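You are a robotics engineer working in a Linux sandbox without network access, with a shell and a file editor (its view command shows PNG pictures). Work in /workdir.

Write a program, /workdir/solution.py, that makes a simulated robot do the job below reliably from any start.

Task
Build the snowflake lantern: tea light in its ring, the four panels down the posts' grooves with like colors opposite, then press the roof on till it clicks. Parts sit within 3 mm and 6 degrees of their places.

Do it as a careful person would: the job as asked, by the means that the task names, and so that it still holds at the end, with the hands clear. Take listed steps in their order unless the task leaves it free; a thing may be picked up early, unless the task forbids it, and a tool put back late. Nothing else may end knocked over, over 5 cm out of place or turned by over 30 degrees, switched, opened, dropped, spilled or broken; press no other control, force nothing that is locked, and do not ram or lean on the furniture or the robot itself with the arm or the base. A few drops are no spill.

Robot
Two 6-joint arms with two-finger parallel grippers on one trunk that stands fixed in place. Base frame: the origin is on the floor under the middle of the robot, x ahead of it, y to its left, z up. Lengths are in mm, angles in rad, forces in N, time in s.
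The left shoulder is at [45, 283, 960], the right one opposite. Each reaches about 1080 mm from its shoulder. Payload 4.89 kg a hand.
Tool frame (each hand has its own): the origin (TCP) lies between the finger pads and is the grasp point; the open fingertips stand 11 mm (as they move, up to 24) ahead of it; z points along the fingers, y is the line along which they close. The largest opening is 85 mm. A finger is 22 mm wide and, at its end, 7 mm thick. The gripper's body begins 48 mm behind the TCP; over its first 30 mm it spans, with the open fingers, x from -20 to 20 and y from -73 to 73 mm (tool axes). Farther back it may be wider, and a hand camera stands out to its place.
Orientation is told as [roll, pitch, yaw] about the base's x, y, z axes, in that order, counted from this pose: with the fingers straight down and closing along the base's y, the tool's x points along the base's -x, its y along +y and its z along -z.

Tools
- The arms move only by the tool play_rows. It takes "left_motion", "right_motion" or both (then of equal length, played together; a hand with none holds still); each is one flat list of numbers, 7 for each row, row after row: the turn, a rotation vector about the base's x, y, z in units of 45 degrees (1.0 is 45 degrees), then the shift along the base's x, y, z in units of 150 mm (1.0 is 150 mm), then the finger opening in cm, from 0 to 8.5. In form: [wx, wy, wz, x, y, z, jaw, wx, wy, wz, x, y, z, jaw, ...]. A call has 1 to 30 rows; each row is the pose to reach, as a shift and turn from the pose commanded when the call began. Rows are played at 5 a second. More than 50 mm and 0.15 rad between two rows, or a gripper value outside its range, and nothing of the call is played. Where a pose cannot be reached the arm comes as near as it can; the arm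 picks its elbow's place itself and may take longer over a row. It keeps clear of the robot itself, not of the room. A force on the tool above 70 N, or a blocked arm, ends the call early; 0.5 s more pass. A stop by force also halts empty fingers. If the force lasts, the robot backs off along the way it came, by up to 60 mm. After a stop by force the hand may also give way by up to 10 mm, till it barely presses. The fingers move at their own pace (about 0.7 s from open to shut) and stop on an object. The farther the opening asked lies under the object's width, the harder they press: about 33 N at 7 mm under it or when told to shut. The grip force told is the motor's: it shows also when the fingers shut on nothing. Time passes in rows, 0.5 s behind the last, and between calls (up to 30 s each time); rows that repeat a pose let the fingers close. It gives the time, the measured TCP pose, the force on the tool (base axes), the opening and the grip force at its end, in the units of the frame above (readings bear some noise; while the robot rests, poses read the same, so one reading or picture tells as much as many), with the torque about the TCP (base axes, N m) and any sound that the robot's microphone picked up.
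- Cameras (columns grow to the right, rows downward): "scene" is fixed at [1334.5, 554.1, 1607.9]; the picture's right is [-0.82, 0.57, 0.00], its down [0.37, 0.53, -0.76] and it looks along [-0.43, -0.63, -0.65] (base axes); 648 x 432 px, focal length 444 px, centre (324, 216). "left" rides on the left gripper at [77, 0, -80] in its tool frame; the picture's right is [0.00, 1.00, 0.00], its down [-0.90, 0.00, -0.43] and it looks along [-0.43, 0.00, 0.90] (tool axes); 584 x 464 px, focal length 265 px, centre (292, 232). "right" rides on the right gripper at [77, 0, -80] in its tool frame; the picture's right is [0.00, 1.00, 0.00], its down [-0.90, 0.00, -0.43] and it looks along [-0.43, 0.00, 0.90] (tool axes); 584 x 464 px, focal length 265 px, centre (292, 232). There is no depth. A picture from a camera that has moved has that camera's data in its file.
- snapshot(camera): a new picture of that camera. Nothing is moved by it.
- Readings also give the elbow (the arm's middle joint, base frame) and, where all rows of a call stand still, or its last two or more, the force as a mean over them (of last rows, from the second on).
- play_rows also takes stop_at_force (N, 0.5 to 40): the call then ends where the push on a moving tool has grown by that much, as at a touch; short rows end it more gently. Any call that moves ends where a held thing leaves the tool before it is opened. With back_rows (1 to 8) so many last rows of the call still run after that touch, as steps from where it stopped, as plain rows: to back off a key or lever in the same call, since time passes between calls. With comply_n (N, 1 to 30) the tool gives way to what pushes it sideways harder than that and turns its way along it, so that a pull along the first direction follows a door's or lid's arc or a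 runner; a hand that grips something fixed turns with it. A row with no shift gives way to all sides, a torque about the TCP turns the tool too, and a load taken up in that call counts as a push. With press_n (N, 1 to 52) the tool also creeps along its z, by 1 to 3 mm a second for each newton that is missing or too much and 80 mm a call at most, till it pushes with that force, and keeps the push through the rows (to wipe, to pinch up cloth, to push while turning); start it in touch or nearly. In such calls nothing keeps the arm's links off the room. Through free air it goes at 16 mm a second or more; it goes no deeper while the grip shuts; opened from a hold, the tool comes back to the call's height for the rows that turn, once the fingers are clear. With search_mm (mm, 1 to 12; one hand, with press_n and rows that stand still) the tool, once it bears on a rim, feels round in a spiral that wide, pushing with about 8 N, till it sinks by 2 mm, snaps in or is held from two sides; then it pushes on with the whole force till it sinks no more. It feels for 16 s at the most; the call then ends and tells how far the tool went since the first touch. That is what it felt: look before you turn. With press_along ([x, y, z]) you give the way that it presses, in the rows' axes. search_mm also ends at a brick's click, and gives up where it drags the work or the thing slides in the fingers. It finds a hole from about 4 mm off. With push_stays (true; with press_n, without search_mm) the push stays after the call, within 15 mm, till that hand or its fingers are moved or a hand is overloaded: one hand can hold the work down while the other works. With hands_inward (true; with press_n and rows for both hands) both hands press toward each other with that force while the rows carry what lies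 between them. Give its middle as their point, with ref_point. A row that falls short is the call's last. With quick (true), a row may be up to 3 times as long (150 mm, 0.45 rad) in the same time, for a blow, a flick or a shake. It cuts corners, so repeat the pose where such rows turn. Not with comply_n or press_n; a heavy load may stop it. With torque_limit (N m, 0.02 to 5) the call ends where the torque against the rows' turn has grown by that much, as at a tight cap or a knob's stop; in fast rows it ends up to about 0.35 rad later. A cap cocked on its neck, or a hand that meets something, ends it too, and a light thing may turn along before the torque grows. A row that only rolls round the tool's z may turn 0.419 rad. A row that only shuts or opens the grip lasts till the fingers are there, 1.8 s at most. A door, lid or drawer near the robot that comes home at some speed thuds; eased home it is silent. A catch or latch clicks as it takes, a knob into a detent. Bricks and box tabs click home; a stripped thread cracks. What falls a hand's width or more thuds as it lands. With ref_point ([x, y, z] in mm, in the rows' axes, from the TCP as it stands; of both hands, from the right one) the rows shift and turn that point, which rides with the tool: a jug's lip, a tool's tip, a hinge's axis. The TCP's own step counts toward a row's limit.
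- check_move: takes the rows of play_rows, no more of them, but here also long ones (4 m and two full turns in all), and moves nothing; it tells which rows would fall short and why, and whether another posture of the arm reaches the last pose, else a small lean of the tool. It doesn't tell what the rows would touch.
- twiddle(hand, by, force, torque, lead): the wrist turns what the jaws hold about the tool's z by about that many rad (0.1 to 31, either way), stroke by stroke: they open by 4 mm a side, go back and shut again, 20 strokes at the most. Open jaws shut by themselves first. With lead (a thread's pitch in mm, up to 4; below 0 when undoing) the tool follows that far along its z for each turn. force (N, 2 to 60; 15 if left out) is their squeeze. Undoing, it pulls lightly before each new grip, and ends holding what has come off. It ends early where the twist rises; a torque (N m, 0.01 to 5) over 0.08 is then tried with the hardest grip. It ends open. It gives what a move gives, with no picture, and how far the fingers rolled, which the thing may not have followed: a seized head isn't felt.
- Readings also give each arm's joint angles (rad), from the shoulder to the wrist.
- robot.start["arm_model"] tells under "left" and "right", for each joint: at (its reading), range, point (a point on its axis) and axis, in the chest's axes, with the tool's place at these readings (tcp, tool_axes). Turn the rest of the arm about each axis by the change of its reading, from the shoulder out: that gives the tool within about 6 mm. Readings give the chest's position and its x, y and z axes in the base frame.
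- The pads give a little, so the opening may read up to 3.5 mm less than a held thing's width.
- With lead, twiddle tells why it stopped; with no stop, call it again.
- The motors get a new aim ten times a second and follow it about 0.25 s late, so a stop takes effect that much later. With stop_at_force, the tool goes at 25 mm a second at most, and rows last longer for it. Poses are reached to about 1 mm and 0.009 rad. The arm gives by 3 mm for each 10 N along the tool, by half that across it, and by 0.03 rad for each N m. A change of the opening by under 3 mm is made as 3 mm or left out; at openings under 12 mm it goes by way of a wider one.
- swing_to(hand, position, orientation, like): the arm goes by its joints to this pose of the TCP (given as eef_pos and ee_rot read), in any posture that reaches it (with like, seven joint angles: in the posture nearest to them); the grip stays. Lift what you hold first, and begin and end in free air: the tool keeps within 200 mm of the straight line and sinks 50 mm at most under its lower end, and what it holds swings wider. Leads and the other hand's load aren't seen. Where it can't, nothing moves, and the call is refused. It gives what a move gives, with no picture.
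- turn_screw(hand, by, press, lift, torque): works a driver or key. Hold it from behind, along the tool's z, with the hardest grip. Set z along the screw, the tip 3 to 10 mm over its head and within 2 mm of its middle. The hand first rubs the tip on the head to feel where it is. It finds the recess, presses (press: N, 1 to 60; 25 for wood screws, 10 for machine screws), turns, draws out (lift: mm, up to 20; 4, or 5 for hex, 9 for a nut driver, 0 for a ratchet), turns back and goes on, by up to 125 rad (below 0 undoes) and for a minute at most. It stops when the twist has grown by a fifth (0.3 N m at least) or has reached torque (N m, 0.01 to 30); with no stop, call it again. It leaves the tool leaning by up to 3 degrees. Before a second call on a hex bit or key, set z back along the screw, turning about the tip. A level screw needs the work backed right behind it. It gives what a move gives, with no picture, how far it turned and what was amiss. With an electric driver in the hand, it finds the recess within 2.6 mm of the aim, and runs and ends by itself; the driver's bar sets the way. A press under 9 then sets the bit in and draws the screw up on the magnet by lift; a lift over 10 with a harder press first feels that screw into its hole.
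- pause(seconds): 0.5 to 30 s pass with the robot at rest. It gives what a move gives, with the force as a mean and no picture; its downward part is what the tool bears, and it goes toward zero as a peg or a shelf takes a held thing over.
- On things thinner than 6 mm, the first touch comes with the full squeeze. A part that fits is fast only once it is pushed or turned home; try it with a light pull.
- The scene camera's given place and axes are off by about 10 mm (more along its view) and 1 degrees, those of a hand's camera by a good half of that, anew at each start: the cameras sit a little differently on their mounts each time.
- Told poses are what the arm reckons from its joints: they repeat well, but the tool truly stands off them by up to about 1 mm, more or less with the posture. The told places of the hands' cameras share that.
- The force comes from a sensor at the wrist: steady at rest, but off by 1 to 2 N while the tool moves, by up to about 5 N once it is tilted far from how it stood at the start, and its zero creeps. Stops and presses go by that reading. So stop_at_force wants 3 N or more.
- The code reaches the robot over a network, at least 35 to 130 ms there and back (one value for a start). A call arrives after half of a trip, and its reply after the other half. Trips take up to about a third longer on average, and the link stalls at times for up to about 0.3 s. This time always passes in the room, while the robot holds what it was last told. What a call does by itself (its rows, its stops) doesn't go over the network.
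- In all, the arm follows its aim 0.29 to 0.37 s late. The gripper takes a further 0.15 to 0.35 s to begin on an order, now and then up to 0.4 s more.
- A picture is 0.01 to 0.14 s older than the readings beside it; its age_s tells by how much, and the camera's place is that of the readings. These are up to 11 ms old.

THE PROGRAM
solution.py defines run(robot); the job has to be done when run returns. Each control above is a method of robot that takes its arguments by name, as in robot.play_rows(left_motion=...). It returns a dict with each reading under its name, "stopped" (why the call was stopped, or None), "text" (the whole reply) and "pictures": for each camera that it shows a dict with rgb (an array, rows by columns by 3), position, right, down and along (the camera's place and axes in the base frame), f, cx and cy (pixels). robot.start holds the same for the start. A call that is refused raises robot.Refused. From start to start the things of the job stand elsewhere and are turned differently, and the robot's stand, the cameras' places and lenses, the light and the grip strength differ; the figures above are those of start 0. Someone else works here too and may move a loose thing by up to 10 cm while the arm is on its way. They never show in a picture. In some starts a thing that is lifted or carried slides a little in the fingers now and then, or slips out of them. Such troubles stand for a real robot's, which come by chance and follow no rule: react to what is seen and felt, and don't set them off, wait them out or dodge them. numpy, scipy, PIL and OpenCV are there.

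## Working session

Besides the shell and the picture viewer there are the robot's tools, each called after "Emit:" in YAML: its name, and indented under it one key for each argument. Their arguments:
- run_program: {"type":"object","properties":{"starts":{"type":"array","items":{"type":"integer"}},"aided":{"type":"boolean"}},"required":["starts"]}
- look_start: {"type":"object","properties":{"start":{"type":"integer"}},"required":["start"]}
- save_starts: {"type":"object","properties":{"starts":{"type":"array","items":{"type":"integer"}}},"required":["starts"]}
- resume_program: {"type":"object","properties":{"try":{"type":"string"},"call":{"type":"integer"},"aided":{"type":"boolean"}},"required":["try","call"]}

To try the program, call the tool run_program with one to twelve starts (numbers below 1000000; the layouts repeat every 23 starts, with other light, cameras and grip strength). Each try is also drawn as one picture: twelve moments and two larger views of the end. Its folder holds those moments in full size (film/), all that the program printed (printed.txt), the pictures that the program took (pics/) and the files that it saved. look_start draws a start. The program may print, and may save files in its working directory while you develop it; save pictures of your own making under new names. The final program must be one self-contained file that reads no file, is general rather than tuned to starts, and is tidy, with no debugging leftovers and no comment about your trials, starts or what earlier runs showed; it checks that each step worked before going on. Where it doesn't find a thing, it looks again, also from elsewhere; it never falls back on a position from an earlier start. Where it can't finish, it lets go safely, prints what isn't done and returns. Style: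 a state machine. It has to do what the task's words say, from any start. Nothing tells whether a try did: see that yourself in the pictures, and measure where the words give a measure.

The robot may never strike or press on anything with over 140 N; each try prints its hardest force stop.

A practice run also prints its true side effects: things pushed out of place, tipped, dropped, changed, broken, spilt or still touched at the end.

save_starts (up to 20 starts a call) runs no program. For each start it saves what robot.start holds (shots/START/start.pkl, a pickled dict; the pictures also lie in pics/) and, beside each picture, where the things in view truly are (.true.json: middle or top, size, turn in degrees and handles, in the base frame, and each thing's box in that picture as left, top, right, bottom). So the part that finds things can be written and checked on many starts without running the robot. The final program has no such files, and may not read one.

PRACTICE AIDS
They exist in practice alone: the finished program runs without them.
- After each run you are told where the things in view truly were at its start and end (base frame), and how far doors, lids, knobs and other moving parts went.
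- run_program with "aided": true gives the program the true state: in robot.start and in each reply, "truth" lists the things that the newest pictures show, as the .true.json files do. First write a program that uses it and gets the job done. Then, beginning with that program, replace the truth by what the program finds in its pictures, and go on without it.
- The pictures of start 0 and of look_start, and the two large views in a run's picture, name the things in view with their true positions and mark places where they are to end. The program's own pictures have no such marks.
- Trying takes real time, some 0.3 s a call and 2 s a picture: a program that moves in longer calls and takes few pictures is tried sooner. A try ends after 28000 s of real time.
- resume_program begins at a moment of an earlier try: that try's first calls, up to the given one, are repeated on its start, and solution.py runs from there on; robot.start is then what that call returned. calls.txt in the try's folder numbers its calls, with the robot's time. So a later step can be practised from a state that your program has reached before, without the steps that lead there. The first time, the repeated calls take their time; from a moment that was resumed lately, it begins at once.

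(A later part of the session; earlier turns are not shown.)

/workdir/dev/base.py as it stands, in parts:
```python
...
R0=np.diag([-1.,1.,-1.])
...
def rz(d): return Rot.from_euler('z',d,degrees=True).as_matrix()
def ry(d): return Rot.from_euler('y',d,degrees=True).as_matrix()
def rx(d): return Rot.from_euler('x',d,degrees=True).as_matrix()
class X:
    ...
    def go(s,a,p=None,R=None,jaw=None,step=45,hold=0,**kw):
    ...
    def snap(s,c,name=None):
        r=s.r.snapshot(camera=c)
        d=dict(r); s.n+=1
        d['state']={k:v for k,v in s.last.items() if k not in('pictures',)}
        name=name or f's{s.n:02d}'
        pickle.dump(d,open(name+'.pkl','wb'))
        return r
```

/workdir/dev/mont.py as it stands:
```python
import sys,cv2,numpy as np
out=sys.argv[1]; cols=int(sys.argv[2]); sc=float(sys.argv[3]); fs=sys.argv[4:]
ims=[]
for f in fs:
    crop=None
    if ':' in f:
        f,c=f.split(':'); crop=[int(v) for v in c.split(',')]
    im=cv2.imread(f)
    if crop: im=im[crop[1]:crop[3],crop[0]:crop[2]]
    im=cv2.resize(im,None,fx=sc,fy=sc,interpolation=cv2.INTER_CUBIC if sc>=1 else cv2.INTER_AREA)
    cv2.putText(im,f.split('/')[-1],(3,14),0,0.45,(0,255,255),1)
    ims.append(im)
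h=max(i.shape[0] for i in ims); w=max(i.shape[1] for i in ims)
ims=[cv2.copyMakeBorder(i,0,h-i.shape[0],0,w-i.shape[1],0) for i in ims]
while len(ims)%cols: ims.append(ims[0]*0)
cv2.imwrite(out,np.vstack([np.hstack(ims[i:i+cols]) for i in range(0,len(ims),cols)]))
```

Emit:
run_program:
  starts: [17]
  aided: true

```text
start 17: the program ran to its end; ended at 56 s after 55 calls; force stops 0; side effects: lantern roof is still touched; picture: runs/005_start17/film.png
truly, at the start (base frame, mm): battery tea light middle [800.0, -253.0, 826.0], turned 81.0 degrees; red lantern panel middle [694.0, 72.0, 856.0], turned -90.0 degrees; green lantern panel middle [782.0, 72.0, 856.0], turned -90.0 degrees; red lantern panel middle [782.0, -36.0, 856.0], turned -90.0 degrees; green lantern panel middle [694.0, -36.0, 856.0], turned -90.0 degrees; lantern roof middle [679.0, -328.0, 837.0], turned 37.0 degrees; lantern base middle [738.0, -150.0, 862.0], turned -90.0 degrees; lantern project board middle [738.0, -150.0, 812.0], turned -90.0 degrees
truly, at the end (base frame, mm): battery tea light middle [800.0, -253.0, 826.0], turned 81.0 degrees; red lantern panel middle [694.0, 72.0, 856.0], turned -90.0 degrees; green lantern panel middle [782.0, 72.0, 856.0], turned -90.0 degrees; red lantern panel middle [782.0, -36.0, 856.0], turned -90.0 degrees; green lantern panel middle [694.0, -36.0, 856.0], turned -90.0 degrees; lantern roof middle [738.0, -150.0, 938.0], turned 0.0 degrees; lantern base middle [738.0, -150.0, 862.0], turned -90.0 degrees; lantern project board middle [738.0, -150.0, 812.0], turned -90.0 degrees; small acrylic block middle [962.0, -158.0, 809.0], turned -75.0 degrees; medium silver snowflake middle [977.0, -148.0, 804.0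], turned -88.0 degrees; fine-tip glue bottle middle [1014.0, -178.0, 816.0], turned -5.0 degrees; glue nozzle middle [1017.0, -138.0, 816.0], turned -5.0 degrees; white card panel middle [1018.0, -155.0, 804.0], turned -129.0 degrees; small silver snowflake middle [1019.0, -117.0, 804.0], turned -67.0 degrees; grid paper pad middle [1024.0, -161.0, 802.0], turned -90.0 degrees; large silver snowflake middle [1034.0, -184.0, 804.0], turned -33.0 degrees
', 'right_elbow', "right joints allow a turn about the tool's z of", 'chest position', 'chest axes', 'truth', 'pictures']
[{'name': 'battery tea light', 'centre': [800.0, -253.0, 826.0], 'size': [36.0, 36.0, 35.0], 'yaw': 81.0, 'tilt': 0, 'foot_top_z': [809.0, 844.0]}, {'name': 'red lantern panel', 'centre': [694.0, 72.0, 856.0], 'size': [76.0, 2.0, 94.0], 'yaw': -90.0, 'tilt': 2, 'foot_top_z': [809.0, 903.0]}, {'name': 'green lantern panel', 'centre': [782.0, 72.0, 856.0], 'size': [76.0, 2.0, 94.0], 'yaw': -90.0, 'tilt': 2, 'foot_top_z': [809.0, 903.0]}, {'name': 'red lantern panel', 'centre': [782.0, -36.0, 856.0], 'size': [76.0, 2.0, 94.0], 'yaw': -90.0, 'tilt': 2, 'foot_top_z': [809.0, 903.0]}, {'name': 'green lantern panel', 'centre': [694.0, -36.0, 856.0], 'size': [76.0, 2.0, 94.0], 'yaw': -90.0, 'tilt': 2, 'foot_top_z': [809.0, 903.0]}, {'name': 'lantern roof', 'centre': [738.0, -150.0, 938.0], 'size': [112.0, 112.0, 57.0], 'yaw': 0.0, 'tilt': 0, 'foot_top_z': [909.0, 966.0]}, {'name': 'lantern base', 'centre': [738.0, -150.0, 862.0], 'size': [104.0, 104.0, 107.0], 'yaw': -90.0, 'tilt': 0, 'foot_top_z': [809.0, 916.0]}, {'name': 'lantern project board', 'centre': [738.0, -150.0, 812.0], 'size': [560.0, 190.0, 25.0], 'yaw': -90.0, 'tilt': 0, 'foot_top_z': [800.0, 825.0]}, {'name': 'small acrylic block', 'centre': [962.0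, -158.0, 809.0], 'size': [48.0, 48.0, 10.0], 'yaw': -75.0, 'tilt': 0, 'foot_top_z': [804.0, 814.0]}, {'name': 'medium silver snowflake', 'centre': [977.0, -148.0, 804.0], 'size': [50.0, 50.0, 0.0], 'yaw': -88.0, 'tilt': 0, 'foot_top_z': [804.0, 804.0]}, {'name': 'fine-tip glue bottle', 'centre': [1014.0, -178.0, 816.0], 'size': [24.0, 24.0, 61.0], 'yaw': -5.0, 'tilt': 90, 'foot_top_z': [804.0, 828.0]}, {'name': 'glue nozzle', 'centre': [1017.0, -138.0, 816.0], 'size': [18.0, 18.0, 33.0], 'yaw': -5.0, 'tilt': 90, 'foot_top_z': [807.0, 825.0]}, {'name': 'white card panel', 'centre': [1018.0, -155.0, 804.0], 'size': [108.0, 140.0, 1.0], 'yaw': -129.0, 'tilt': 0, 'foot_top_z': [803.0, 804.0]}, {'name': 'small silver snowflake', 'centre': [1019.0, -117.0, 804.0], 'size': [35.0, 31.0, 0.0], 'yaw': -67.0, 'tilt': 0, 'foot_top_z': [804.0, 804.0]}, {'name': 'grid paper pad', 'centre': [1024.0, -161.0, 802.0], 'size': [432.0, 318.0, 4.0], 'yaw': -90.0, 'tilt': 0, 'foot_top_z': [800.0, 803.0]}, {'name': 'large silver snowflake', 'centre': [1034.0, -184.0, 804.0], 'size': [70.0, 61.0, 0.0], 'yaw': -33.0, 'tilt': 0, 'foot_top_z': [804.0, 804.0]}]
```

```bash
cd /workdir; R=runs/005_start17; grep -v "^left_\|^right_\|^chest" $R/printed.txt | cut -c1-230 | grep -v "^\[{" | sed "s/\['stopped.*//" ; P=$R/pics; ls $P/*.png | tr '\n' ' '; python3 dev/mont.py v/a.png 4 0.8 $(ls $P/*.png | grep -v 000_ | head -16)
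```

```text
right t 1.7 cmd [ 640. -328.  960.] err [-0.5 -0.1  0. ] [0.   0.17 0.  ] F [-0.1, 0.5, 0.4] T [-0.08, -0.02, 0.0] w 85.2 0.1 stop None []
right t 3.8 cmd [ 630.79 -328.    892.65] err [ 0.11 -0.1   0.05] [-0.08 -0.15 -0.08] F [-2.0, -0.1, -3.1] T [0.01, -0.5, 0.08] w 85.2 0.0 stop None []
right t 6.0 cmd [ 640. -328.  960.] err [ 0.  -0.5  0.2] [0. 0. 0.] F [0.0, 0.1, 0.2] T [-0.03, 0.01, 0.0] w 85.2 0.0 stop None []
right t 7.7 cmd [ 679. -328.  920.] err [ 0.   0.3 -0.6] [-0.07  0.09  0.01] F [-0.4, 0.6, 0.1] T [-0.08, -0.05, 0.02] w 40.4 0.0 stop None []
right t 10.3 cmd [ 679. -328.  875.] err [ 0.   0.3 -0.2] [-0.09 -0.07 -0.1 ] F [0.1, 0.1, 0.2] T [-0.01, 0.03, 0.0] w 40.4 0.1 stop None []
right t 11.9 cmd [ 679. -328.  875.] err [ 0.   0.3 -0.1] [-0.09 -0.07 -0.1 ] F [-0.2, 0.1, 0.2] T [0.01, -0.02, 0.0] w 15.6 31.2 stop None []
right t 13.4 cmd [ 679. -328. 1000.] err [-0.5  0.3  0.7] [-0.09 -0.07 -0.1 ] F [-0.2, -0.2, -0.5] T [0.03, -0.01, -0.01] w 15.6 30.9 stop None []
right t 15.2 cmd [ 600. -150. 1100.] err [ 0.5 -0.3  0.1] [-0.11  0.11  0.  ] F [0.0, 0.1, -0.9] T [-0.01, -0.03, 0.01] w 15.6 30.4 stop None []
left t 18.4 cmd [ 528.94   98.72 1085.13] err [0.16 0.38 0.17] [ 0.05 -0.11  0.  ] F [1.0, -0.9, 0.5] T [0.16, 0.06, 0.02] w 85.2 0.0 stop None []
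left t 19.9 cmd [ 560.49   14.61 1027.96] err [ 0.61 -0.21 -0.76] [ 0.39 -0.13 -0.11] F [2.2, -1.2, 0.9] T [0.16, 0.02, -0.1] w 85.2 0.0 stop None []
left t 21.1 cmd [ 580.26   -5.27 1000.98] err [-0.36  0.07 -0.78] [ 0.11  0.27 -0.05] F [2.1, -0.5, 0.7] T [0.14, -0.01, -0.13] w 85.2 0.0 stop None []
left t 23.1 cmd [ 600.     29.01 1146.15] err [-0.2  -0.31 -0.35] [-0.05  0.06  0.06] F [1.7, -1.1, 0.8] T [0.2, 0.02, -0.13] w 85.2 0.0 stop None []
right t 26.4 cmd [ 600. -150. 1100.] err [0.2 0.1 0. ] [0.11 0.23 0.22] F [0.6, 0.1, -0.4] T [-0.02, 0.09, 0.0] w 15.6 30.7 stop None []
right t 29.6 cmd [ 600. -150. 1100.] err [ 0.3  0.  -0.4] [-0.11  0.   -0.11] F [0.0, 0.0, -0.4] T [0.0, 0.0, 0.0] w 15.6 30.5 stop None []
left t 31.5 cmd [627.94  -7.79 992.42] err [0.06 0.39 0.38] [-0.13  0.1  -0.1 ] F [0.9, -0.9, 0.8] T [0.17, 0.09, 0.09] w 85.2 0.0 stop None []
right t 33.1 cmd [ 738. -150. 1030.] err [0.1 0.2 0.2] [-0.11  0.   -0.23] F [0.1, -0.3, 0.6] T [0.03, 0.02, 0.0] w 15.6 31.1 stop None []
right t 34.1 cmd [ 738. -150.  992.] err [ 0.1 -0.2  0.7] [ 0.    0.   -0.29] F [-0.1, 0.1, 0.4] T [-0.01, -0.01, 0.01] w 15.6 31.5 stop None []
right t 35.3 cmd [ 738.3 -150.   992. ] err [-0.3 -0.3  0.2] [-0.11  0.   -0.29] F [-0.2, 0.2, 0.1] T [-0.03, -0.03, 0.02] w 15.6 30.9 stop None []
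right t 36.2 cmd [ 738.6 -150.   992. ] err [-0.6 -0.3  0.2] [-0.11  0.   -0.29] F [-0.1, 0.2, 0.3] T [-0.03, 0.0, 0.01] w 15.6 30.4 stop None []
right t 37.1 cmd [ 738.9 -150.   992. ] err [ 0.1 -0.3 -0.1] [-0.11  0.   -0.29] F [-0.3, 0.3, 0.1] T [-0.05, -0.03, 0.01] w 15.6 31.2 stop None []
right t 38.0 cmd [ 738.6 -150.   992. ] err [ 0.4 -0.2  0.1] [-0.11  0.   -0.29] F [0.0, 0.2, -0.1] T [-0.02, 0.02, 0.01] w 15.6 30.0 stop None []
right t 38.9 cmd [ 738.3 -150.   992. ] err [-0.3 -0.1  0. ] [-0.11  0.   -0.29] F [-0.2, 0.2, 0.3] T [-0.02, -0.02, 0.01] w 15.6 30.6 stop None []
right t 39.8 cmd [ 738. -150.  992.] err [ 0.  -0.1 -0.1] [-0.11  0.   -0.29] F [0.0, 0.1, 0.0] T [-0.02, 0.01, 0.01] w 15.6 31.6 stop None []
right t 40.7 cmd [ 738.  -149.7  992. ] err [ 0.  -0.4 -0.1] [-0.11  0.   -0.29] F [0.2, 0.2, 0.2] T [-0.02, 0.04, 0.0] w 15.6 30.7 stop None []
right t 41.6 cmd [ 738.  -149.4  992. ] err [ 0.1 -0.5  0. ] [ 0.    0.   -0.29] F [0.5, 0.1, 0.2] T [-0.02, 0.08, 0.01] w 15.6 30.7 stop None []
right t 42.5 cmd [ 738.  -149.7  992. ] err [ 0.  -0.4 -0.3] [ 0.    0.   -0.29] F [0.2, 0.3, -0.2] T [-0.04, 0.03, 0.02] w 15.6 30.5 stop None []
right t 43.5 cmd [ 738. -150.  992.] err [ 0.  -0.1 -0.3] [-0.11  0.   -0.29] F [0.0, 0.2, 0.1] T [-0.03, 0.01, 0.01] w 15.6 31.2 stop None []
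right t 45.1 cmd [ 738. -150.  960.] err [ 0.  -0.1 16. ] [-0.11  0.   -0.29] F [-0.3, 0.1, 1.2] T [-0.01, -0.06, 0.0] w 15.6 30.6 stop stopped in row 1 (right hand): the force on the tool changed by as much as was asked; the comm
t: 45.1
right joints allow a turn about the tool's z of: [2.793, -3.142]
stopped in row 1 (right hand): the force on the tool changed by as much as was asked; the commanded pose now lies on the row's line, as far along as the tool got
right t 48.0 cmd [ 738.  -150.1  976. ] err [ 0.2  0.  -0.1] [ 0.11 -0.12  0.  ] F [-0.7, -0.2, 8.1] T [-0.04, 0.04, 0.01] w 15.6 30.5 stop None []
: [[1.0, 0.0, 0.0002], [0.0, 1.0, 0.0], [-0.0002, 0.0, 1.0]] 
right t 50.7 cmd [ 738.2 -150.1  975.9] err [ 0.4  0.2 -0.1] [0. 0. 0.] F [-1.1, -0.2, 13.8] T [-0.04, 0.05, 0.02] w 15.6 30.8 stop None []
: [[1.0, 0.0, 0.0004], [0.0, 1.0, -0.0001], [-0.0004, 0.0001, 1.0]] 
right t 53.3 cmd [ 738.6 -149.9  975.8] err [-0.4 -0.2 -1. ] [-0.12 -0.17 -0.  ] F [-2.6, -0.8, 19.3] T [-0.08, 0.09, 0.0] w 15.6 31.3 stop None []
: [[1.0, 0.0, 0.0005], [0.0, 1.0, -0.0001], [-0.0005, 0.0001, 1.0]]
heard: snap 
right t 55.9 cmd [ 738.2 -150.1  974.8] err [ 0.5  0.1 -4. ] [ 0.11 -0.29  0.  ] F [-1.2, -1.1, 26.4] T [-0.08, 0.07, 0.01] w 15.6 31.7 stop None []
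: [[1.0, 0.0, 0.0007], [0.0, 1.0, -0.0001], [-0.0007, 0.0001, 1.0]] 
runs/005_start17/pics/000_left.png runs/005_start17/pics/000_right.png runs/005_start17/pics/000_scene.png runs/005_start17/pics/002_right.png runs/005_start17/pics/004_right.png runs/005_start17/pics/008_right.png runs/005_start17/pics/010_right.png runs/005_start17/pics/013_right.png runs/005_start17/pics/015_right.png runs/005_start17/pics/017_right.png runs/005_start17/pics/020_left.png runs/005_start17/pics/022_left.png runs/005_start17/pics/024_left.png runs/005_start17/pics/026_left.png runs/005_start17/pics/029_left.png runs/005_start17/pics/033_left.png runs/005_start17/pics/035_right.png runs/005_start17/pics/037_right.png runs/005_start17/pics/038_left.png runs/005_start17/pics/052_right.png runs/005_start17/pics/053_left.png runs/005_start17/pics/056_left.png runs/005_start17/pics/058_left.png runs/005_start17/pics/061_left.png runs/005_start17/pics/063_left.png runs/005_start17/pics/064_scene.png 
```

View /workdir/v/a.png

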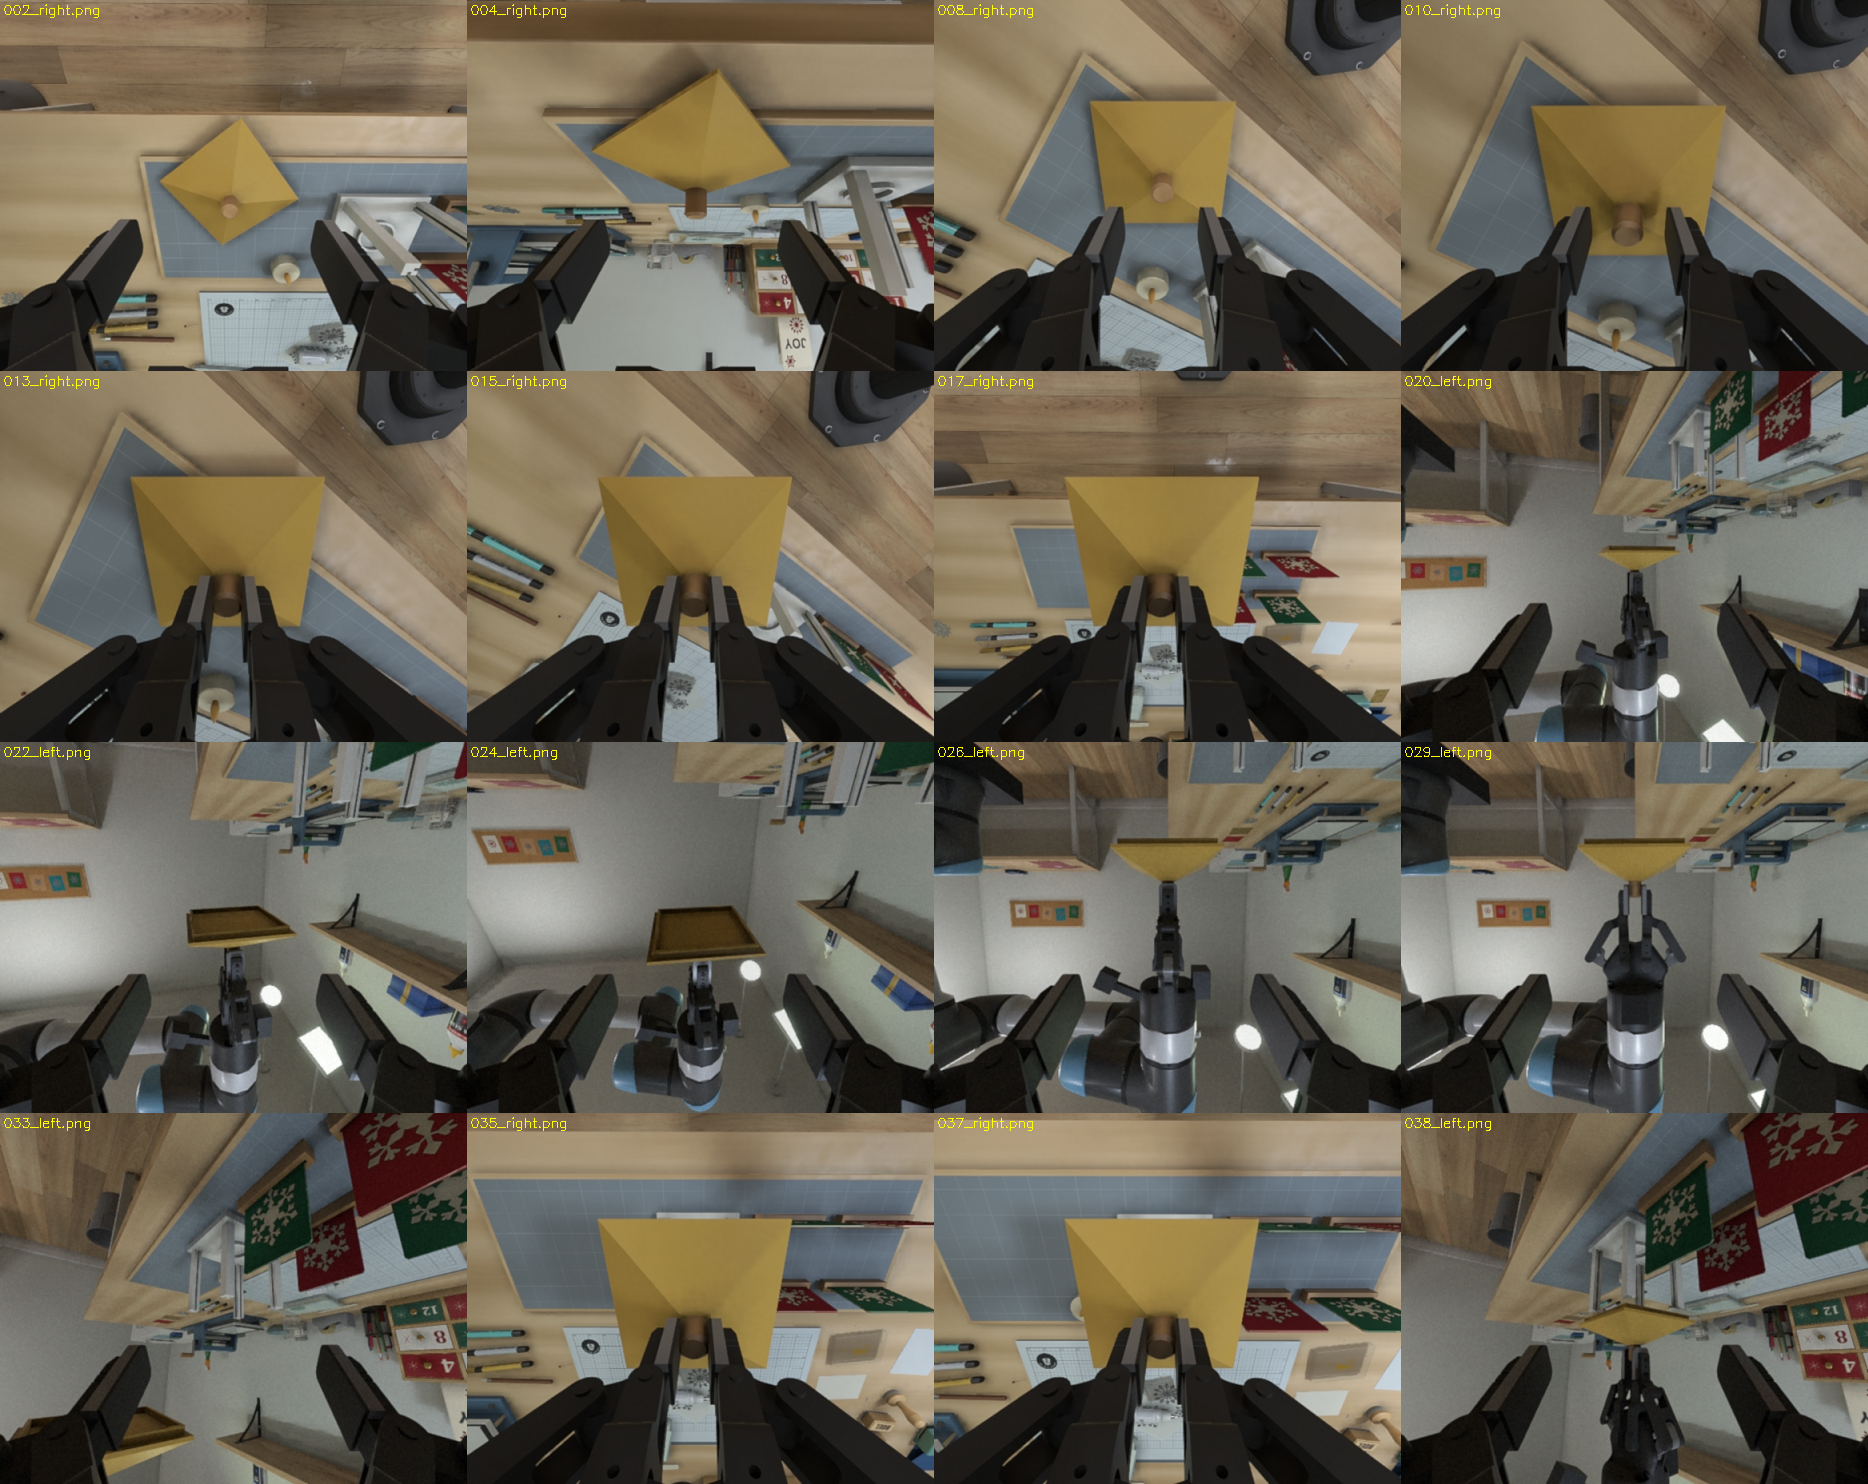

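```bash
cd /workdir; P=runs/005_start17/pics; python3 dev/mont.py v/a.png 3 3 $P/024_left.png:200,170,400,380 $P/026_left.png:190,110,390,380 $P/029_left.png:190,110,390,380 $P/038_left.png:190,130,390,330 $P/053_left.png:190,130,390,330 $P/063_left.png:190,130,390,330; grep -o "'heard[^']*'\|'sound[^']*'" runs/005_start17/printed.txt | sort | uniq -c; grep -n "heard" runs/005_start17/printed.txt | cut -c1-900
```

```text
      1 'heard'
56:heard: snap ['stopped', 'text', 't', 'left_eef_pos', 'left_ee_rot', 'left_force', 'left_mean force', 'left_wrist_torque', 'left_grip_width', 'left_grip_force', 'left_joint angles', 'left_elbow', 'right_eef_pos', 'right_ee_rot', 'right_force', 'right_mean force', 'right_wrist_torque', 'right_grip_width', 'right_grip_force', 'right_joint angles', 'right_elbow', "right joints allow a turn about the tool's z of", 'chest position', 'chest axes', 'heard', 'truth', 'pictures']
```

View /workdir/v/a.png

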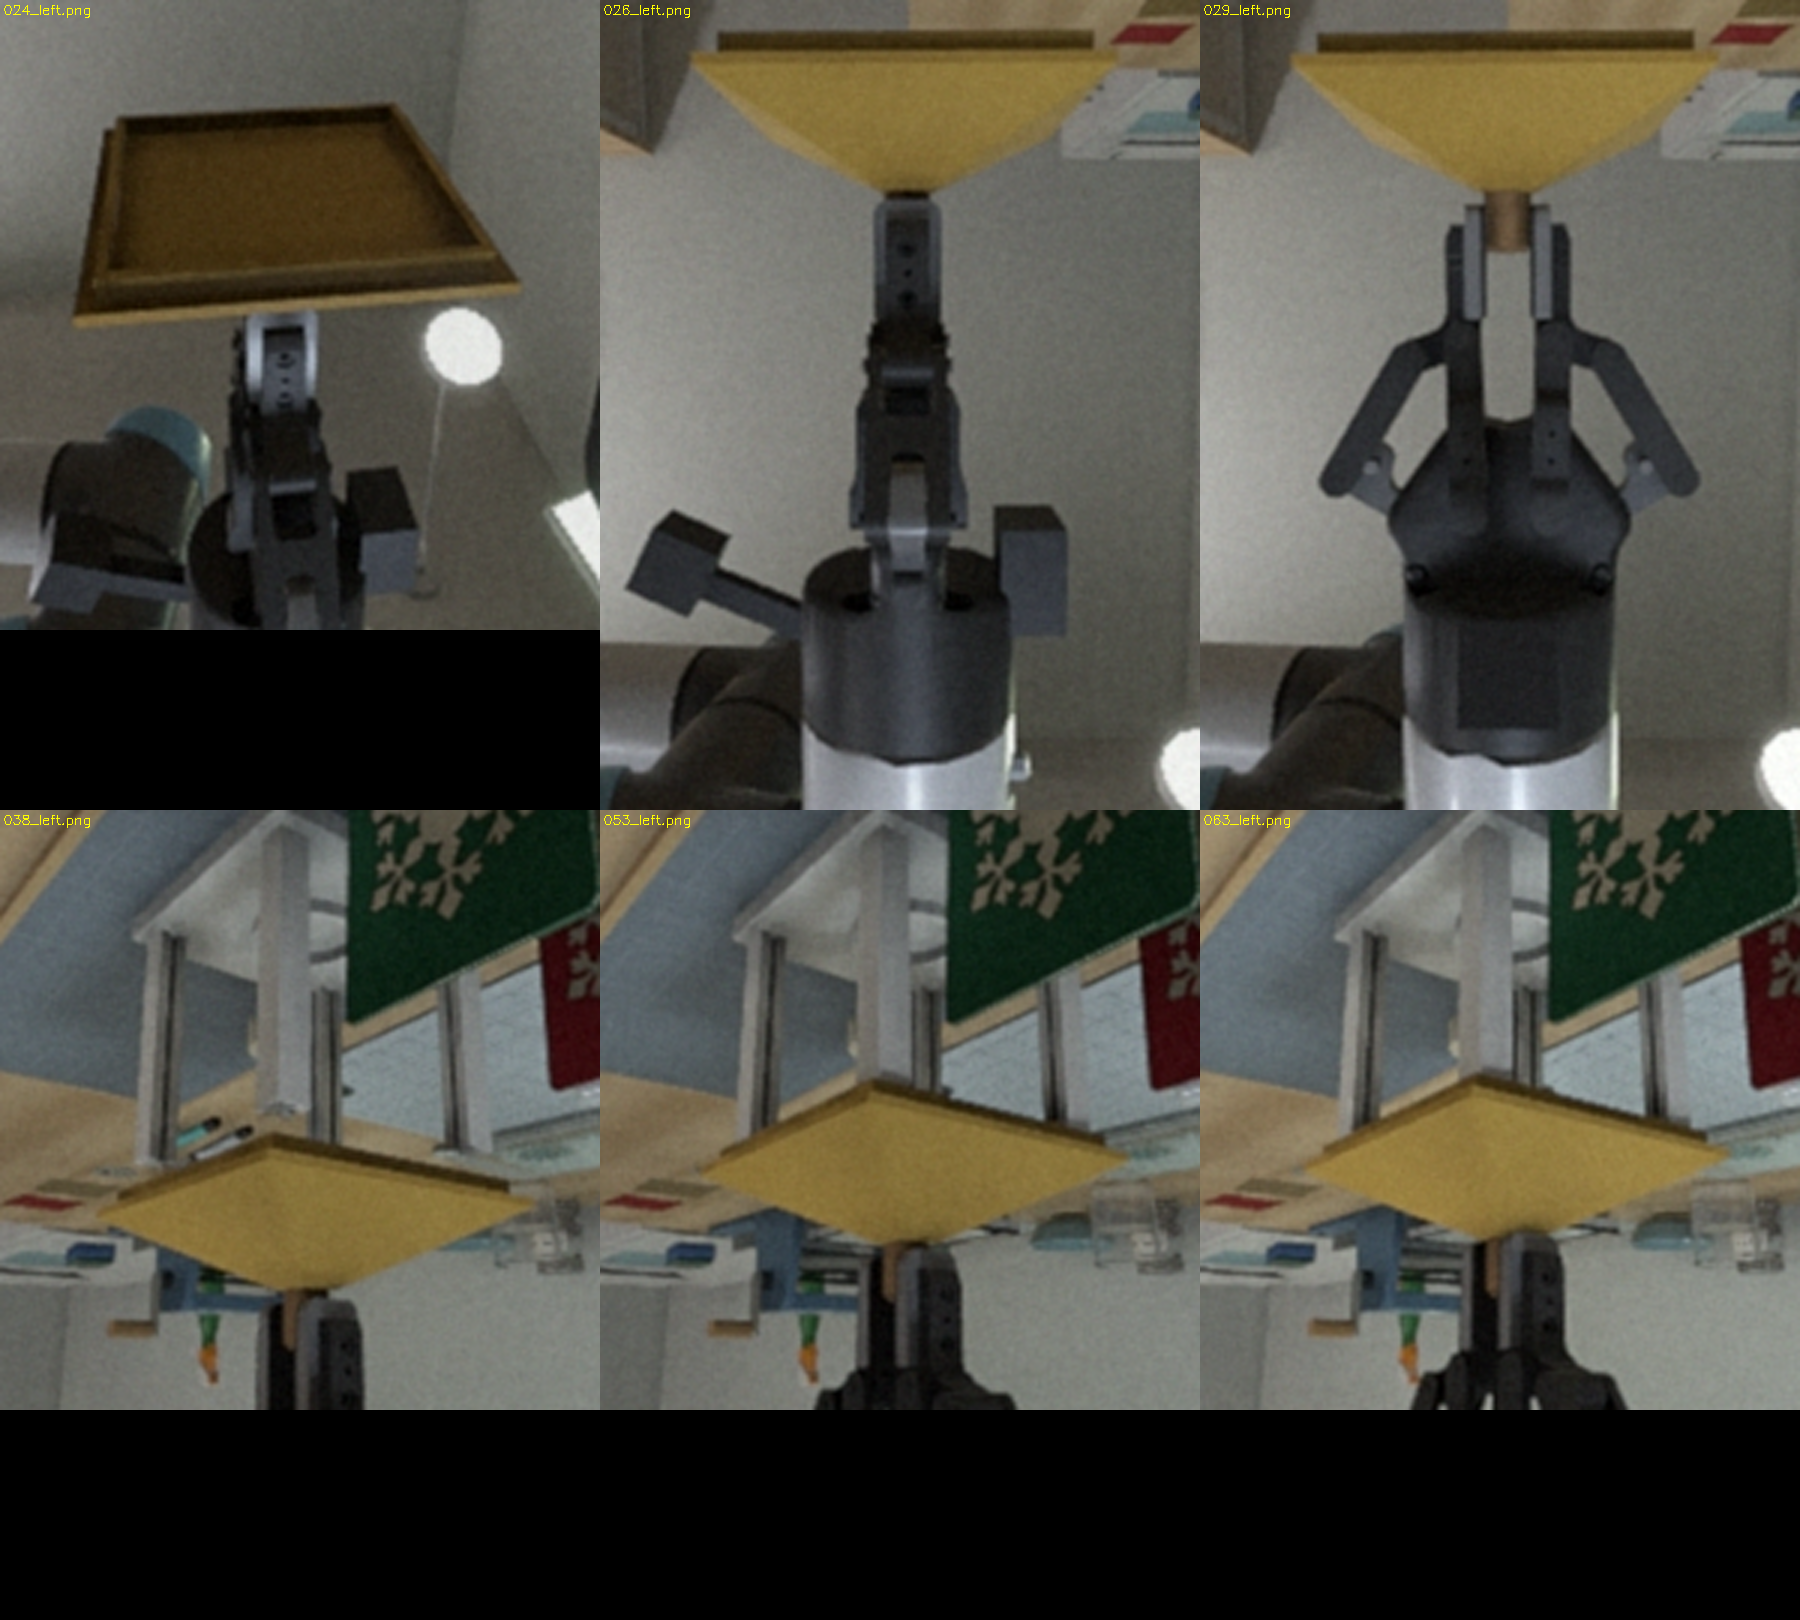

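```bash
cd /workdir; cat >> dev/base.py <<'EOF'
def look(eye,at,back=0):
    eye=np.array(eye,float); al=np.array(at,float)-eye; al/=np.linalg.norm(al)
    r=np.cross([0,0,1.],al); r/=np.linalg.norm(r); d=np.cross(al,r)
    C=np.array([r,d,al]).T
    Ct=np.array([[0,1,0],[-.903,0,-.43],[-.43,0,.903]]).T
    R=Rot.from_matrix(C@Ct.T).as_matrix()
    return eye-R@np.array([77,0,-80.]),R
EOF
cat dev/base.py > solution.py; cat >> solution.py <<'EOF'
def run(robot):
    x=X(robot)
    a='left'; b='right'
    x.go(b,[560,-400,1100])
    x.go(a,[720,-150,990],R0); x.snap(a)
    x.go(a,[680,-150,960],ry(-30)@R0); x.snap(a)
    x.go(a,[738,-100,970],rx(-25)@rz(-90)@R0); x.snap(a)
    G=rx(-10)@rz(-90)@R0
    x.go(a,[694,-36,960],G,jaw=24); x.snap(a)
    x.go(a,[694,-36,895],G,stop_at_force=5); x.snap(a)
    x.go(a,jaw=0); x.snap(a)
    x.go(a,[694,-36,925],step=10); x.snap(a)
    x.go(a,[694,-36,1020]); x.snap(a)
    G=ry(-10)@R0
    x.go(a,[738,-109,1020],G); x.snap(a)
    x.go(b,*look([680,-330,1000],[738,-109,930])); x.snap(b)
    x.go(a,[738,-109,1005],G); x.snap(a); x.snap(b)
    for dy in (2.0,1.5,-1.5,1.0,-1.0,0.5,-0.5,0):
        print('dy',dy)
        x.go(a,[738,-109+dy,1009],G)
        x.go(a,[738,-109+dy,1003],G,step=2)
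        r=x.go(a,[738,-109+dy,995],G,step=0.6,stop_at_force=3,hold=2)
        x.snap(a)
        if not r['stopped']: x.snap(b)
        x.go(a,x.cmd[a][0]+[0,0,9])
    print(x.snap('scene')['truth'][:7])
EOF
```

```text
(no output)
```

Emit:
run_program:
  starts: [17]
  aided: true

```text
start 17: the program ran to its end; ended at 78 s after 70 calls; force stops 0; side effects: lantern panel3 is still touched; picture: runs/006_start17/film.png
truly, at the start (base frame, mm): battery tea light middle [800.0, -253.0, 826.0], turned 81.0 degrees; red lantern panel middle [694.0, 72.0, 856.0], turned -90.0 degrees; green lantern panel middle [782.0, 72.0, 856.0], turned -90.0 degrees; red lantern panel middle [782.0, -36.0, 856.0], turned -90.0 degrees; green lantern panel middle [694.0, -36.0, 856.0], turned -90.0 degrees; lantern roof middle [679.0, -328.0, 837.0], turned 37.0 degrees; lantern base middle [738.0, -150.0, 862.0], turned -90.0 degrees; lantern project board middle [738.0, -150.0, 812.0], turned -90.0 degrees
truly, at the end (base frame, mm): battery tea light middle [800.0, -253.0, 826.0], turned 81.0 degrees; red lantern panel middle [695.0, 72.0, 856.0], turned -90.0 degrees; green lantern panel middle [783.0, 72.0, 856.0], turned -90.0 degrees; red lantern panel middle [782.0, -36.0, 856.0], turned -90.0 degrees; green lantern panel middle [738.0, -109.0, 965.0], turned 0.0 degrees; lantern roof middle [679.0, -328.0, 837.0], turned 37.0 degrees; lantern base middle [738.0, -150.0, 862.0], turned -90.0 degrees; lantern project board middle [737.0, -150.0, 812.0], turned -90.0 degrees; small acrylic block middle [962.0, -158.0, 809.0], turned -75.0 degrees; medium silver snowflake middle [977.0, -148.0, 804.0], turned -88.0 degrees; glue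 nozzle middle [1017.0, -138.0, 816.0], turned -5.0 degrees; fine-tip glue bottle middle [1014.0, -178.0, 816.0], turned -5.0 degrees; small silver snowflake middle [1019.0, -117.0, 804.0], turned -67.0 degrees; white card panel middle [1018.0, -155.0, 804.0], turned -129.0 degrees; large acrylic block middle [905.0, 125.0, 806.0], turned -82.0 degrees; grid paper pad middle [1024.0, -161.0, 802.0], turned -90.0 degrees
.6, 0.4] T [0.07, 0.04, 0.04] w 2.0 24.4 stop None []
left t 61.8 cmd [ 738.  -108.5  995. ] err [0.1 0.3 0.5] [ 0.   -0.03  0.29] F [0.0, 0.0, 0.2] T [0.0, 0.0, 0.03] w 2.0 24.3 stop None []
left t 63.3 cmd [ 738.  -108.5 1004. ] err [ 0.   0.3 -0.5] [-0.    0.09  0.29] F [0.6, 0.0, -0.2] T [0.01, 0.07, 0.02] w 2.0 23.8 stop None []
dy -0.5
left t 64.2 cmd [ 738.  -109.5 1009. ] err [0.4 0.3 0. ] [ 0.   -0.03  0.29] F [0.6, -0.2, -0.3] T [0.02, 0.06, 0.02] w 2.0 25.1 stop None []
left t 65.5 cmd [ 738.  -109.5 1003. ] err [0.1 0.3 0.1] [ 0.   -0.03  0.29] F [0.0, -0.4, 0.1] T [0.06, 0.0, 0.04] w 2.0 24.0 stop None []
left t 69.4 cmd [ 738.  -109.5  995. ] err [ 0.2  0.8 -0.3] [ 0.   -0.03  0.17] F [0.2, 0.0, 0.2] T [0.02, 0.03, 0.02] w 2.0 24.1 stop None []
left t 70.5 cmd [ 738.  -109.5 1004. ] err [0.  0.9 0.3] [-0.    0.09  0.29] F [0.3, -0.1, -0.1] T [0.0, 0.02, 0.01] w 2.0 24.5 stop None []
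dy 0
left t 71.5 cmd [ 738. -109. 1009.] err [ 0.2  0.4 -0.5] [ 0.   -0.03  0.29] F [0.2, -0.3, -0.4] T [0.03, 0.03, 0.01] w 2.0 24.9 stop None []
left t 72.8 cmd [ 738. -109. 1003.] err [ 0.3  0.3 -0.4] [ 0.   -0.03  0.29] F [0.4, -0.5, 0.2] T [0.07, 0.06, 0.03] w 2.0 24.1 stop None []
left t 76.7 cmd [ 738. -109.  995.] err [ 0.4  0.4 -0.1] [ 0.   -0.03  0.29] F [0.1, 0.2, 0.4] T [-0.02, 0.02, 0.02] w 2.0 24.3 stop None []
left t 77.8 cmd [ 738. -109. 1004.] err [0.3 0.4 0.1] [-0.    0.09  0.29] F [0.2, 0.0, -0.1] T [0.0, 0.01, 0.01] w 2.0 24.9 stop None []
[{'name': 'battery tea light', 'centre': [800.0, -253.0, 826.0], 'size': [36.0, 36.0, 35.0], 'yaw': 81.0, 'tilt': 0, 'foot_top_z': [809.0, 844.0]}, {'name': 'red lantern panel', 'centre': [695.0, 72.0, 856.0], 'size': [76.0, 2.0, 94.0], 'yaw': -90.0, 'tilt': 0, 'foot_top_z': [809.0, 903.0]}, {'name': 'green lantern panel', 'centre': [783.0, 72.0, 856.0], 'size': [76.0, 2.0, 94.0], 'yaw': -90.0, 'tilt': 0, 'foot_top_z': [809.0, 903.0]}, {'name': 'red lantern panel', 'centre': [782.0, -36.0, 856.0], 'size': [76.0, 2.0, 94.0], 'yaw': -90.0, 'tilt': 2, 'foot_top_z': [809.0, 903.0]}, {'name': 'green lantern panel', 'centre': [738.0, -109.0, 965.0], 'size': [76.0, 2.0, 94.0], 'yaw': 0.0, 'tilt': 0, 'foot_top_z': [918.0, 1012.0]}, {'name': 'lantern roof', 'centre': [679.0, -328.0, 837.0], 'size': [112.0, 112.0, 57.0], 'yaw': 37.0, 'tilt': 0, 'foot_top_z': [809.0, 866.0]}, {'name': 'lantern base', 'centre': [738.0, -150.0, 862.0], 'size': [104.0, 104.0, 107.0], 'yaw': -90.0, 'tilt': 0, 'foot_top_z': [809.0, 916.0]}]
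```

```bash
cd /workdir; R=runs/006_start17; cut -c1-200 $R/printed.txt | grep -v "^\[{" ; P=$R/pics; ls $P/*.png | xargs -n1 basename | tr '\n' ' '; python3 dev/mont.py v/a.png 4 0.8 $(ls $P/*.png | grep -v 000_ | head -12)
```

```text
right t 1.4 cmd [ 560. -400. 1100.] err [-0.2 -0.8 -0.2] [0.11 0.   0.  ] F [-0.3, 0.0, -0.4] T [-0.01, -0.03, 0.01] w 85.2 0.0 stop None []
left t 4.2 cmd [ 720. -150.  990.] err [-0.3  0.2  0.1] [0.11 0.   0.  ] F [0.0, 0.1, 0.5] T [-0.01, 0.01, -0.01] w 85.2 0.1 stop None []
left t 5.8 cmd [ 680. -150.  960.] err [0.4 0.3 0.6] [-0.1   0.09 -0.06] F [0.6, -0.6, -0.8] T [0.09, 0.03, 0.12] w 85.2 0.1 stop None []
left t 9.1 cmd [ 738. -100.  970.] err [-0.1 -0.2 -0.1] [-0.1   0.1  -0.06] F [0.5, -0.3, 0.7] T [0.09, 0.02, -0.01] w 85.2 0.0 stop None []
left t 10.9 cmd [694. -36. 960.] err [0.1 0.1 0.5] [ 0.03 -0.   -0.01] F [0.5, 0.0, 0.4] T [0.01, 0.04, -0.01] w 24.0 0.1 stop None []
left t 14.3 cmd [694. -36. 895.] err [0.5 0.1 0.3] [ 0.03 -0.   -0.01] F [0.4, 0.0, 0.7] T [0.02, 0.04, 0.0] w 24.0 0.1 stop None []
left t 15.8 cmd [694. -36. 895.] err [0.8 0.2 0.3] [-0.03 -0.28  0.04] F [2.4, 0.2, 0.8] T [-0.02, -0.07, 0.01] w 2.0 24.2 stop None []
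left t 17.2 cmd [694. -36. 925.] err [-0.1  0.2  0.4] [ 0.03 -0.   -0.01] F [0.4, 0.4, 0.1] T [-0.05, 0.03, -0.02] w 2.0 24.3 stop None []
left t 18.6 cmd [ 694.  -36. 1020.] err [-0.2  0.1 -0.4] [ 0.03 -0.   -0.01] F [0.8, 0.0, 0.0] T [0.01, 0.08, -0.03] w 2.0 24.5 stop None []
left t 21.9 cmd [ 738. -109. 1020.] err [-0.2 -0.1 -0.5] [-0.   -0.03 -0.23] F [0.7, 0.7, 0.2] T [-0.1, 0.1, 0.01] w 2.0 24.4 stop None []
right t 25.0 cmd [ 708.18 -222.63 1002.73] err [-0.18  0.03  0.27] [-0.23  0.06  0.11] F [-0.8, 2.5, 2.0] T [-0.48, 0.02, -0.1] w 85.2 0.0 stop None []
left t 26.0 cmd [ 738. -109. 1005.] err [0.2 0.1 0.1] [-0.   -0.03 -0.23] F [0.2, -0.4, 0.2] T [0.06, 0.02, 0.04] w 2.0 24.9 stop None []
dy 2.0
left t 27.1 cmd [ 738. -107. 1009.] err [ 0.3  0.  -0.3] [-0.   -0.03 -0.23] F [0.4, -0.6, 0.2] T [0.08, 0.06, 0.01] w 2.0 24.2 stop None []
left t 28.4 cmd [ 738. -107. 1003.] err [ 0.5  0.2 -0.1] [-0.   -0.03 -0.23] F [0.4, -0.6, 0.2] T [0.08, 0.06, 0.04] w 2.0 24.8 stop None []
left t 30.3 cmd [ 738. -107.  995.] err [0.4 0.1 7.2] [-0.   -0.08 -0.23] F [0.7, -0.5, 1.0] T [0.06, 0.07, 0.04] w 2.0 24.4 stop stopped in row 6 (left hand): the force on the tool changed by as much
left t 31.3 cmd [ 738.4 -106.9 1011.2] err [ 0.   0.  -0.1] [ 0.    0.06 -0.  ] F [0.2, -0.1, 0.0] T [0.02, 0.01, 0.0] w 2.0 24.6 stop None []
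dy 1.5
left t 32.2 cmd [ 738.  -107.5 1009. ] err [-0.9 -0.4 -0.2] [ 0.   -0.03  0.23] F [0.0, 0.1, 0.1] T [-0.01, 0.0, 0.01] w 2.0 24.5 stop None []
left t 33.5 cmd [ 738.  -107.5 1003. ] err [-0.4 -0.4 -0.5] [ 0.   -0.03  0.29] F [0.3, -0.3, 0.4] T [0.04, 0.05, 0.03] w 2.0 24.3 stop None []
left t 37.5 cmd [ 738.  -107.5  995. ] err [-0.9 -0.1  0. ] [-0.11 -0.03  0.27] F [0.2, -0.9, 0.4] T [-0.01, 0.02, 0.02] w 2.0 24.5 stop None []
left t 38.6 cmd [ 738.  -107.5 1004. ] err [-0.6  0.  -0.5] [ 0.   -0.03  0.29] F [0.2, -0.2, -0.2] T [0.03, 0.02, 0.02] w 2.0 24.8 stop None []
dy -1.5
left t 39.5 cmd [ 738.  -110.5 1009. ] err [-0.7 -0.1 -0.1] [ 0.   -0.03  0.29] F [0.3, -0.2, -0.3] T [0.03, 0.04, 0.01] w 2.0 24.1 stop None []
left t 40.9 cmd [ 738.  -110.5 1003. ] err [-0.7 -0.1 -0.4] [ 0.   -0.03  0.29] F [-0.2, -0.3, 0.5] T [0.04, -0.03, 0.03] w 2.0 24.6 stop None []
left t 42.2 cmd [ 738.  -110.5  995. ] err [-0.7 -0.1  7.1] [ 0.   -0.03  0.29] F [0.1, 0.2, 0.5] T [-0.03, 0.01, 0.03] w 2.0 24.8 stop stopped in row 3 (left hand): the force on the tool changed by a
left t 43.2 cmd [ 737.3 -110.6 1011.1] err [ 0.2  0.1 -0.2] [0. 0. 0.] F [0.6, -0.1, -0.4] T [0.01, 0.07, 0.01] w 2.0 24.2 stop None []
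dy 1.0
left t 44.1 cmd [ 738. -108. 1009.] err [ 0.6 -0.4  0.1] [ 0.   -0.03  0.29] F [0.5, -0.8, 0.0] T [0.11, 0.07, 0.05] w 2.0 24.5 stop None []
left t 45.5 cmd [ 738. -108. 1003.] err [ 0.3 -0.2 -0.2] [-0.   -0.03 -0.17] F [0.1, 0.0, -0.1] T [0.0, 0.01, 0.03] w 2.0 24.2 stop None []
left t 49.4 cmd [ 738. -108.  995.] err [ 0.1 -0.4  0.1] [-0.   -0.03 -0.17] F [0.5, -0.4, 0.4] T [0.04, 0.09, 0.04] w 2.0 24.3 stop None []
left t 50.5 cmd [ 738. -108. 1004.] err [ 0.3 -0.4 -0.4] [ 0.    0.09 -0.17] F [0.5, 0.2, -0.3] T [-0.03, 0.05, 0.0] w 2.0 24.2 stop None []
dy -1.0
left t 51.4 cmd [ 738. -110. 1009.] err [ 0.4  0.  -0.1] [-0.   -0.03 -0.17] F [0.5, -0.3, -0.5] T [0.05, 0.04, 0.02] w 2.0 24.2 stop None []
left t 52.7 cmd [ 738. -110. 1003.] err [-0.1 -0.3  0.6] [-0.   -0.03 -0.17] F [0.7, -0.3, 0.4] T [0.04, 0.11, 0.03] w 2.0 24.0 stop None []
left t 54.6 cmd [ 738. -110.  995.] err [ 0.  -0.3  7.1] [-0.   -0.03 -0.17] F [0.6, -0.3, 0.9] T [0.04, 0.04, 0.02] w 2.0 24.0 stop stopped in row 7 (left hand): the force on the tool changed by as m
left t 55.6 cmd [ 738.  -110.3 1011.1] err [0.1 0.  0. ] [0. 0. 0.] F [0.1, 0.2, -0.5] T [-0.03, -0.02, 0.0] w 2.0 24.5 stop None []
dy 0.5
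left t 56.5 cmd [ 738.  -108.5 1009. ] err [0.3 0.4 0.1] [ 0.   -0.03  0.29] F [0.4, -0.3, 0.2] T [0.04, 0.05, 0.03] w 2.0 24.8 stop None []
left t 57.8 cmd [ 738.  -108.5 1003. ] err [0.  0.1 0.5] [ 0.   -0.03  0.29] F [0.3, -0.6, 0.4] T [0.07, 0.04, 0.04] w 2.0 24.4 stop None []
left t 61.8 cmd [ 738.  -108.5  995. ] err [0.1 0.3 0.5] [ 0.   -0.03  0.29] F [0.0, 0.0, 0.2] T [0.0, 0.0, 0.03] w 2.0 24.3 stop None []
left t 63.3 cmd [ 738.  -108.5 1004. ] err [ 0.   0.3 -0.5] [-0.    0.09  0.29] F [0.6, 0.0, -0.2] T [0.01, 0.07, 0.02] w 2.0 23.8 stop None []
dy -0.5
left t 64.2 cmd [ 738.  -109.5 1009. ] err [0.4 0.3 0. ] [ 0.   -0.03  0.29] F [0.6, -0.2, -0.3] T [0.02, 0.06, 0.02] w 2.0 25.1 stop None []
left t 65.5 cmd [ 738.  -109.5 1003. ] err [0.1 0.3 0.1] [ 0.   -0.03  0.29] F [0.0, -0.4, 0.1] T [0.06, 0.0, 0.04] w 2.0 24.0 stop None []
left t 69.4 cmd [ 738.  -109.5  995. ] err [ 0.2  0.8 -0.3] [ 0.   -0.03  0.17] F [0.2, 0.0, 0.2] T [0.02, 0.03, 0.02] w 2.0 24.1 stop None []
left t 70.5 cmd [ 738.  -109.5 1004. ] err [0.  0.9 0.3] [-0.    0.09  0.29] F [0.3, -0.1, -0.1] T [0.0, 0.02, 0.01] w 2.0 24.5 stop None []
dy 0
left t 71.5 cmd [ 738. -109. 1009.] err [ 0.2  0.4 -0.5] [ 0.   -0.03  0.29] F [0.2, -0.3, -0.4] T [0.03, 0.03, 0.01] w 2.0 24.9 stop None []
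left t 72.8 cmd [ 738. -109. 1003.] err [ 0.3  0.3 -0.4] [ 0.   -0.03  0.29] F [0.4, -0.5, 0.2] T [0.07, 0.06, 0.03] w 2.0 24.1 stop None []
left t 76.7 cmd [ 738. -109.  995.] err [ 0.4  0.4 -0.1] [ 0.   -0.03  0.29] F [0.1, 0.2, 0.4] T [-0.02, 0.02, 0.02] w 2.0 24.3 stop None []
left t 77.8 cmd [ 738. -109. 1004.] err [0.3 0.4 0.1] [-0.    0.09  0.29] F [0.2, 0.0, -0.1] T [0.0, 0.01, 0.01] w 2.0 24.9 stop None []
000_left.png 000_right.png 000_scene.png 003_left.png 006_left.png 008_left.png 011_left.png 013_left.png 015_left.png 018_left.png 020_left.png 022_left.png 025_right.png 027_left.png 028_right.png 033_left.png 039_left.png 040_right.png 045_left.png 052_left.png 053_right.png 059_left.png 065_left.png 066_right.png 072_left.png 073_right.png 079_left.png 080_right.png 082_scene.png 
```

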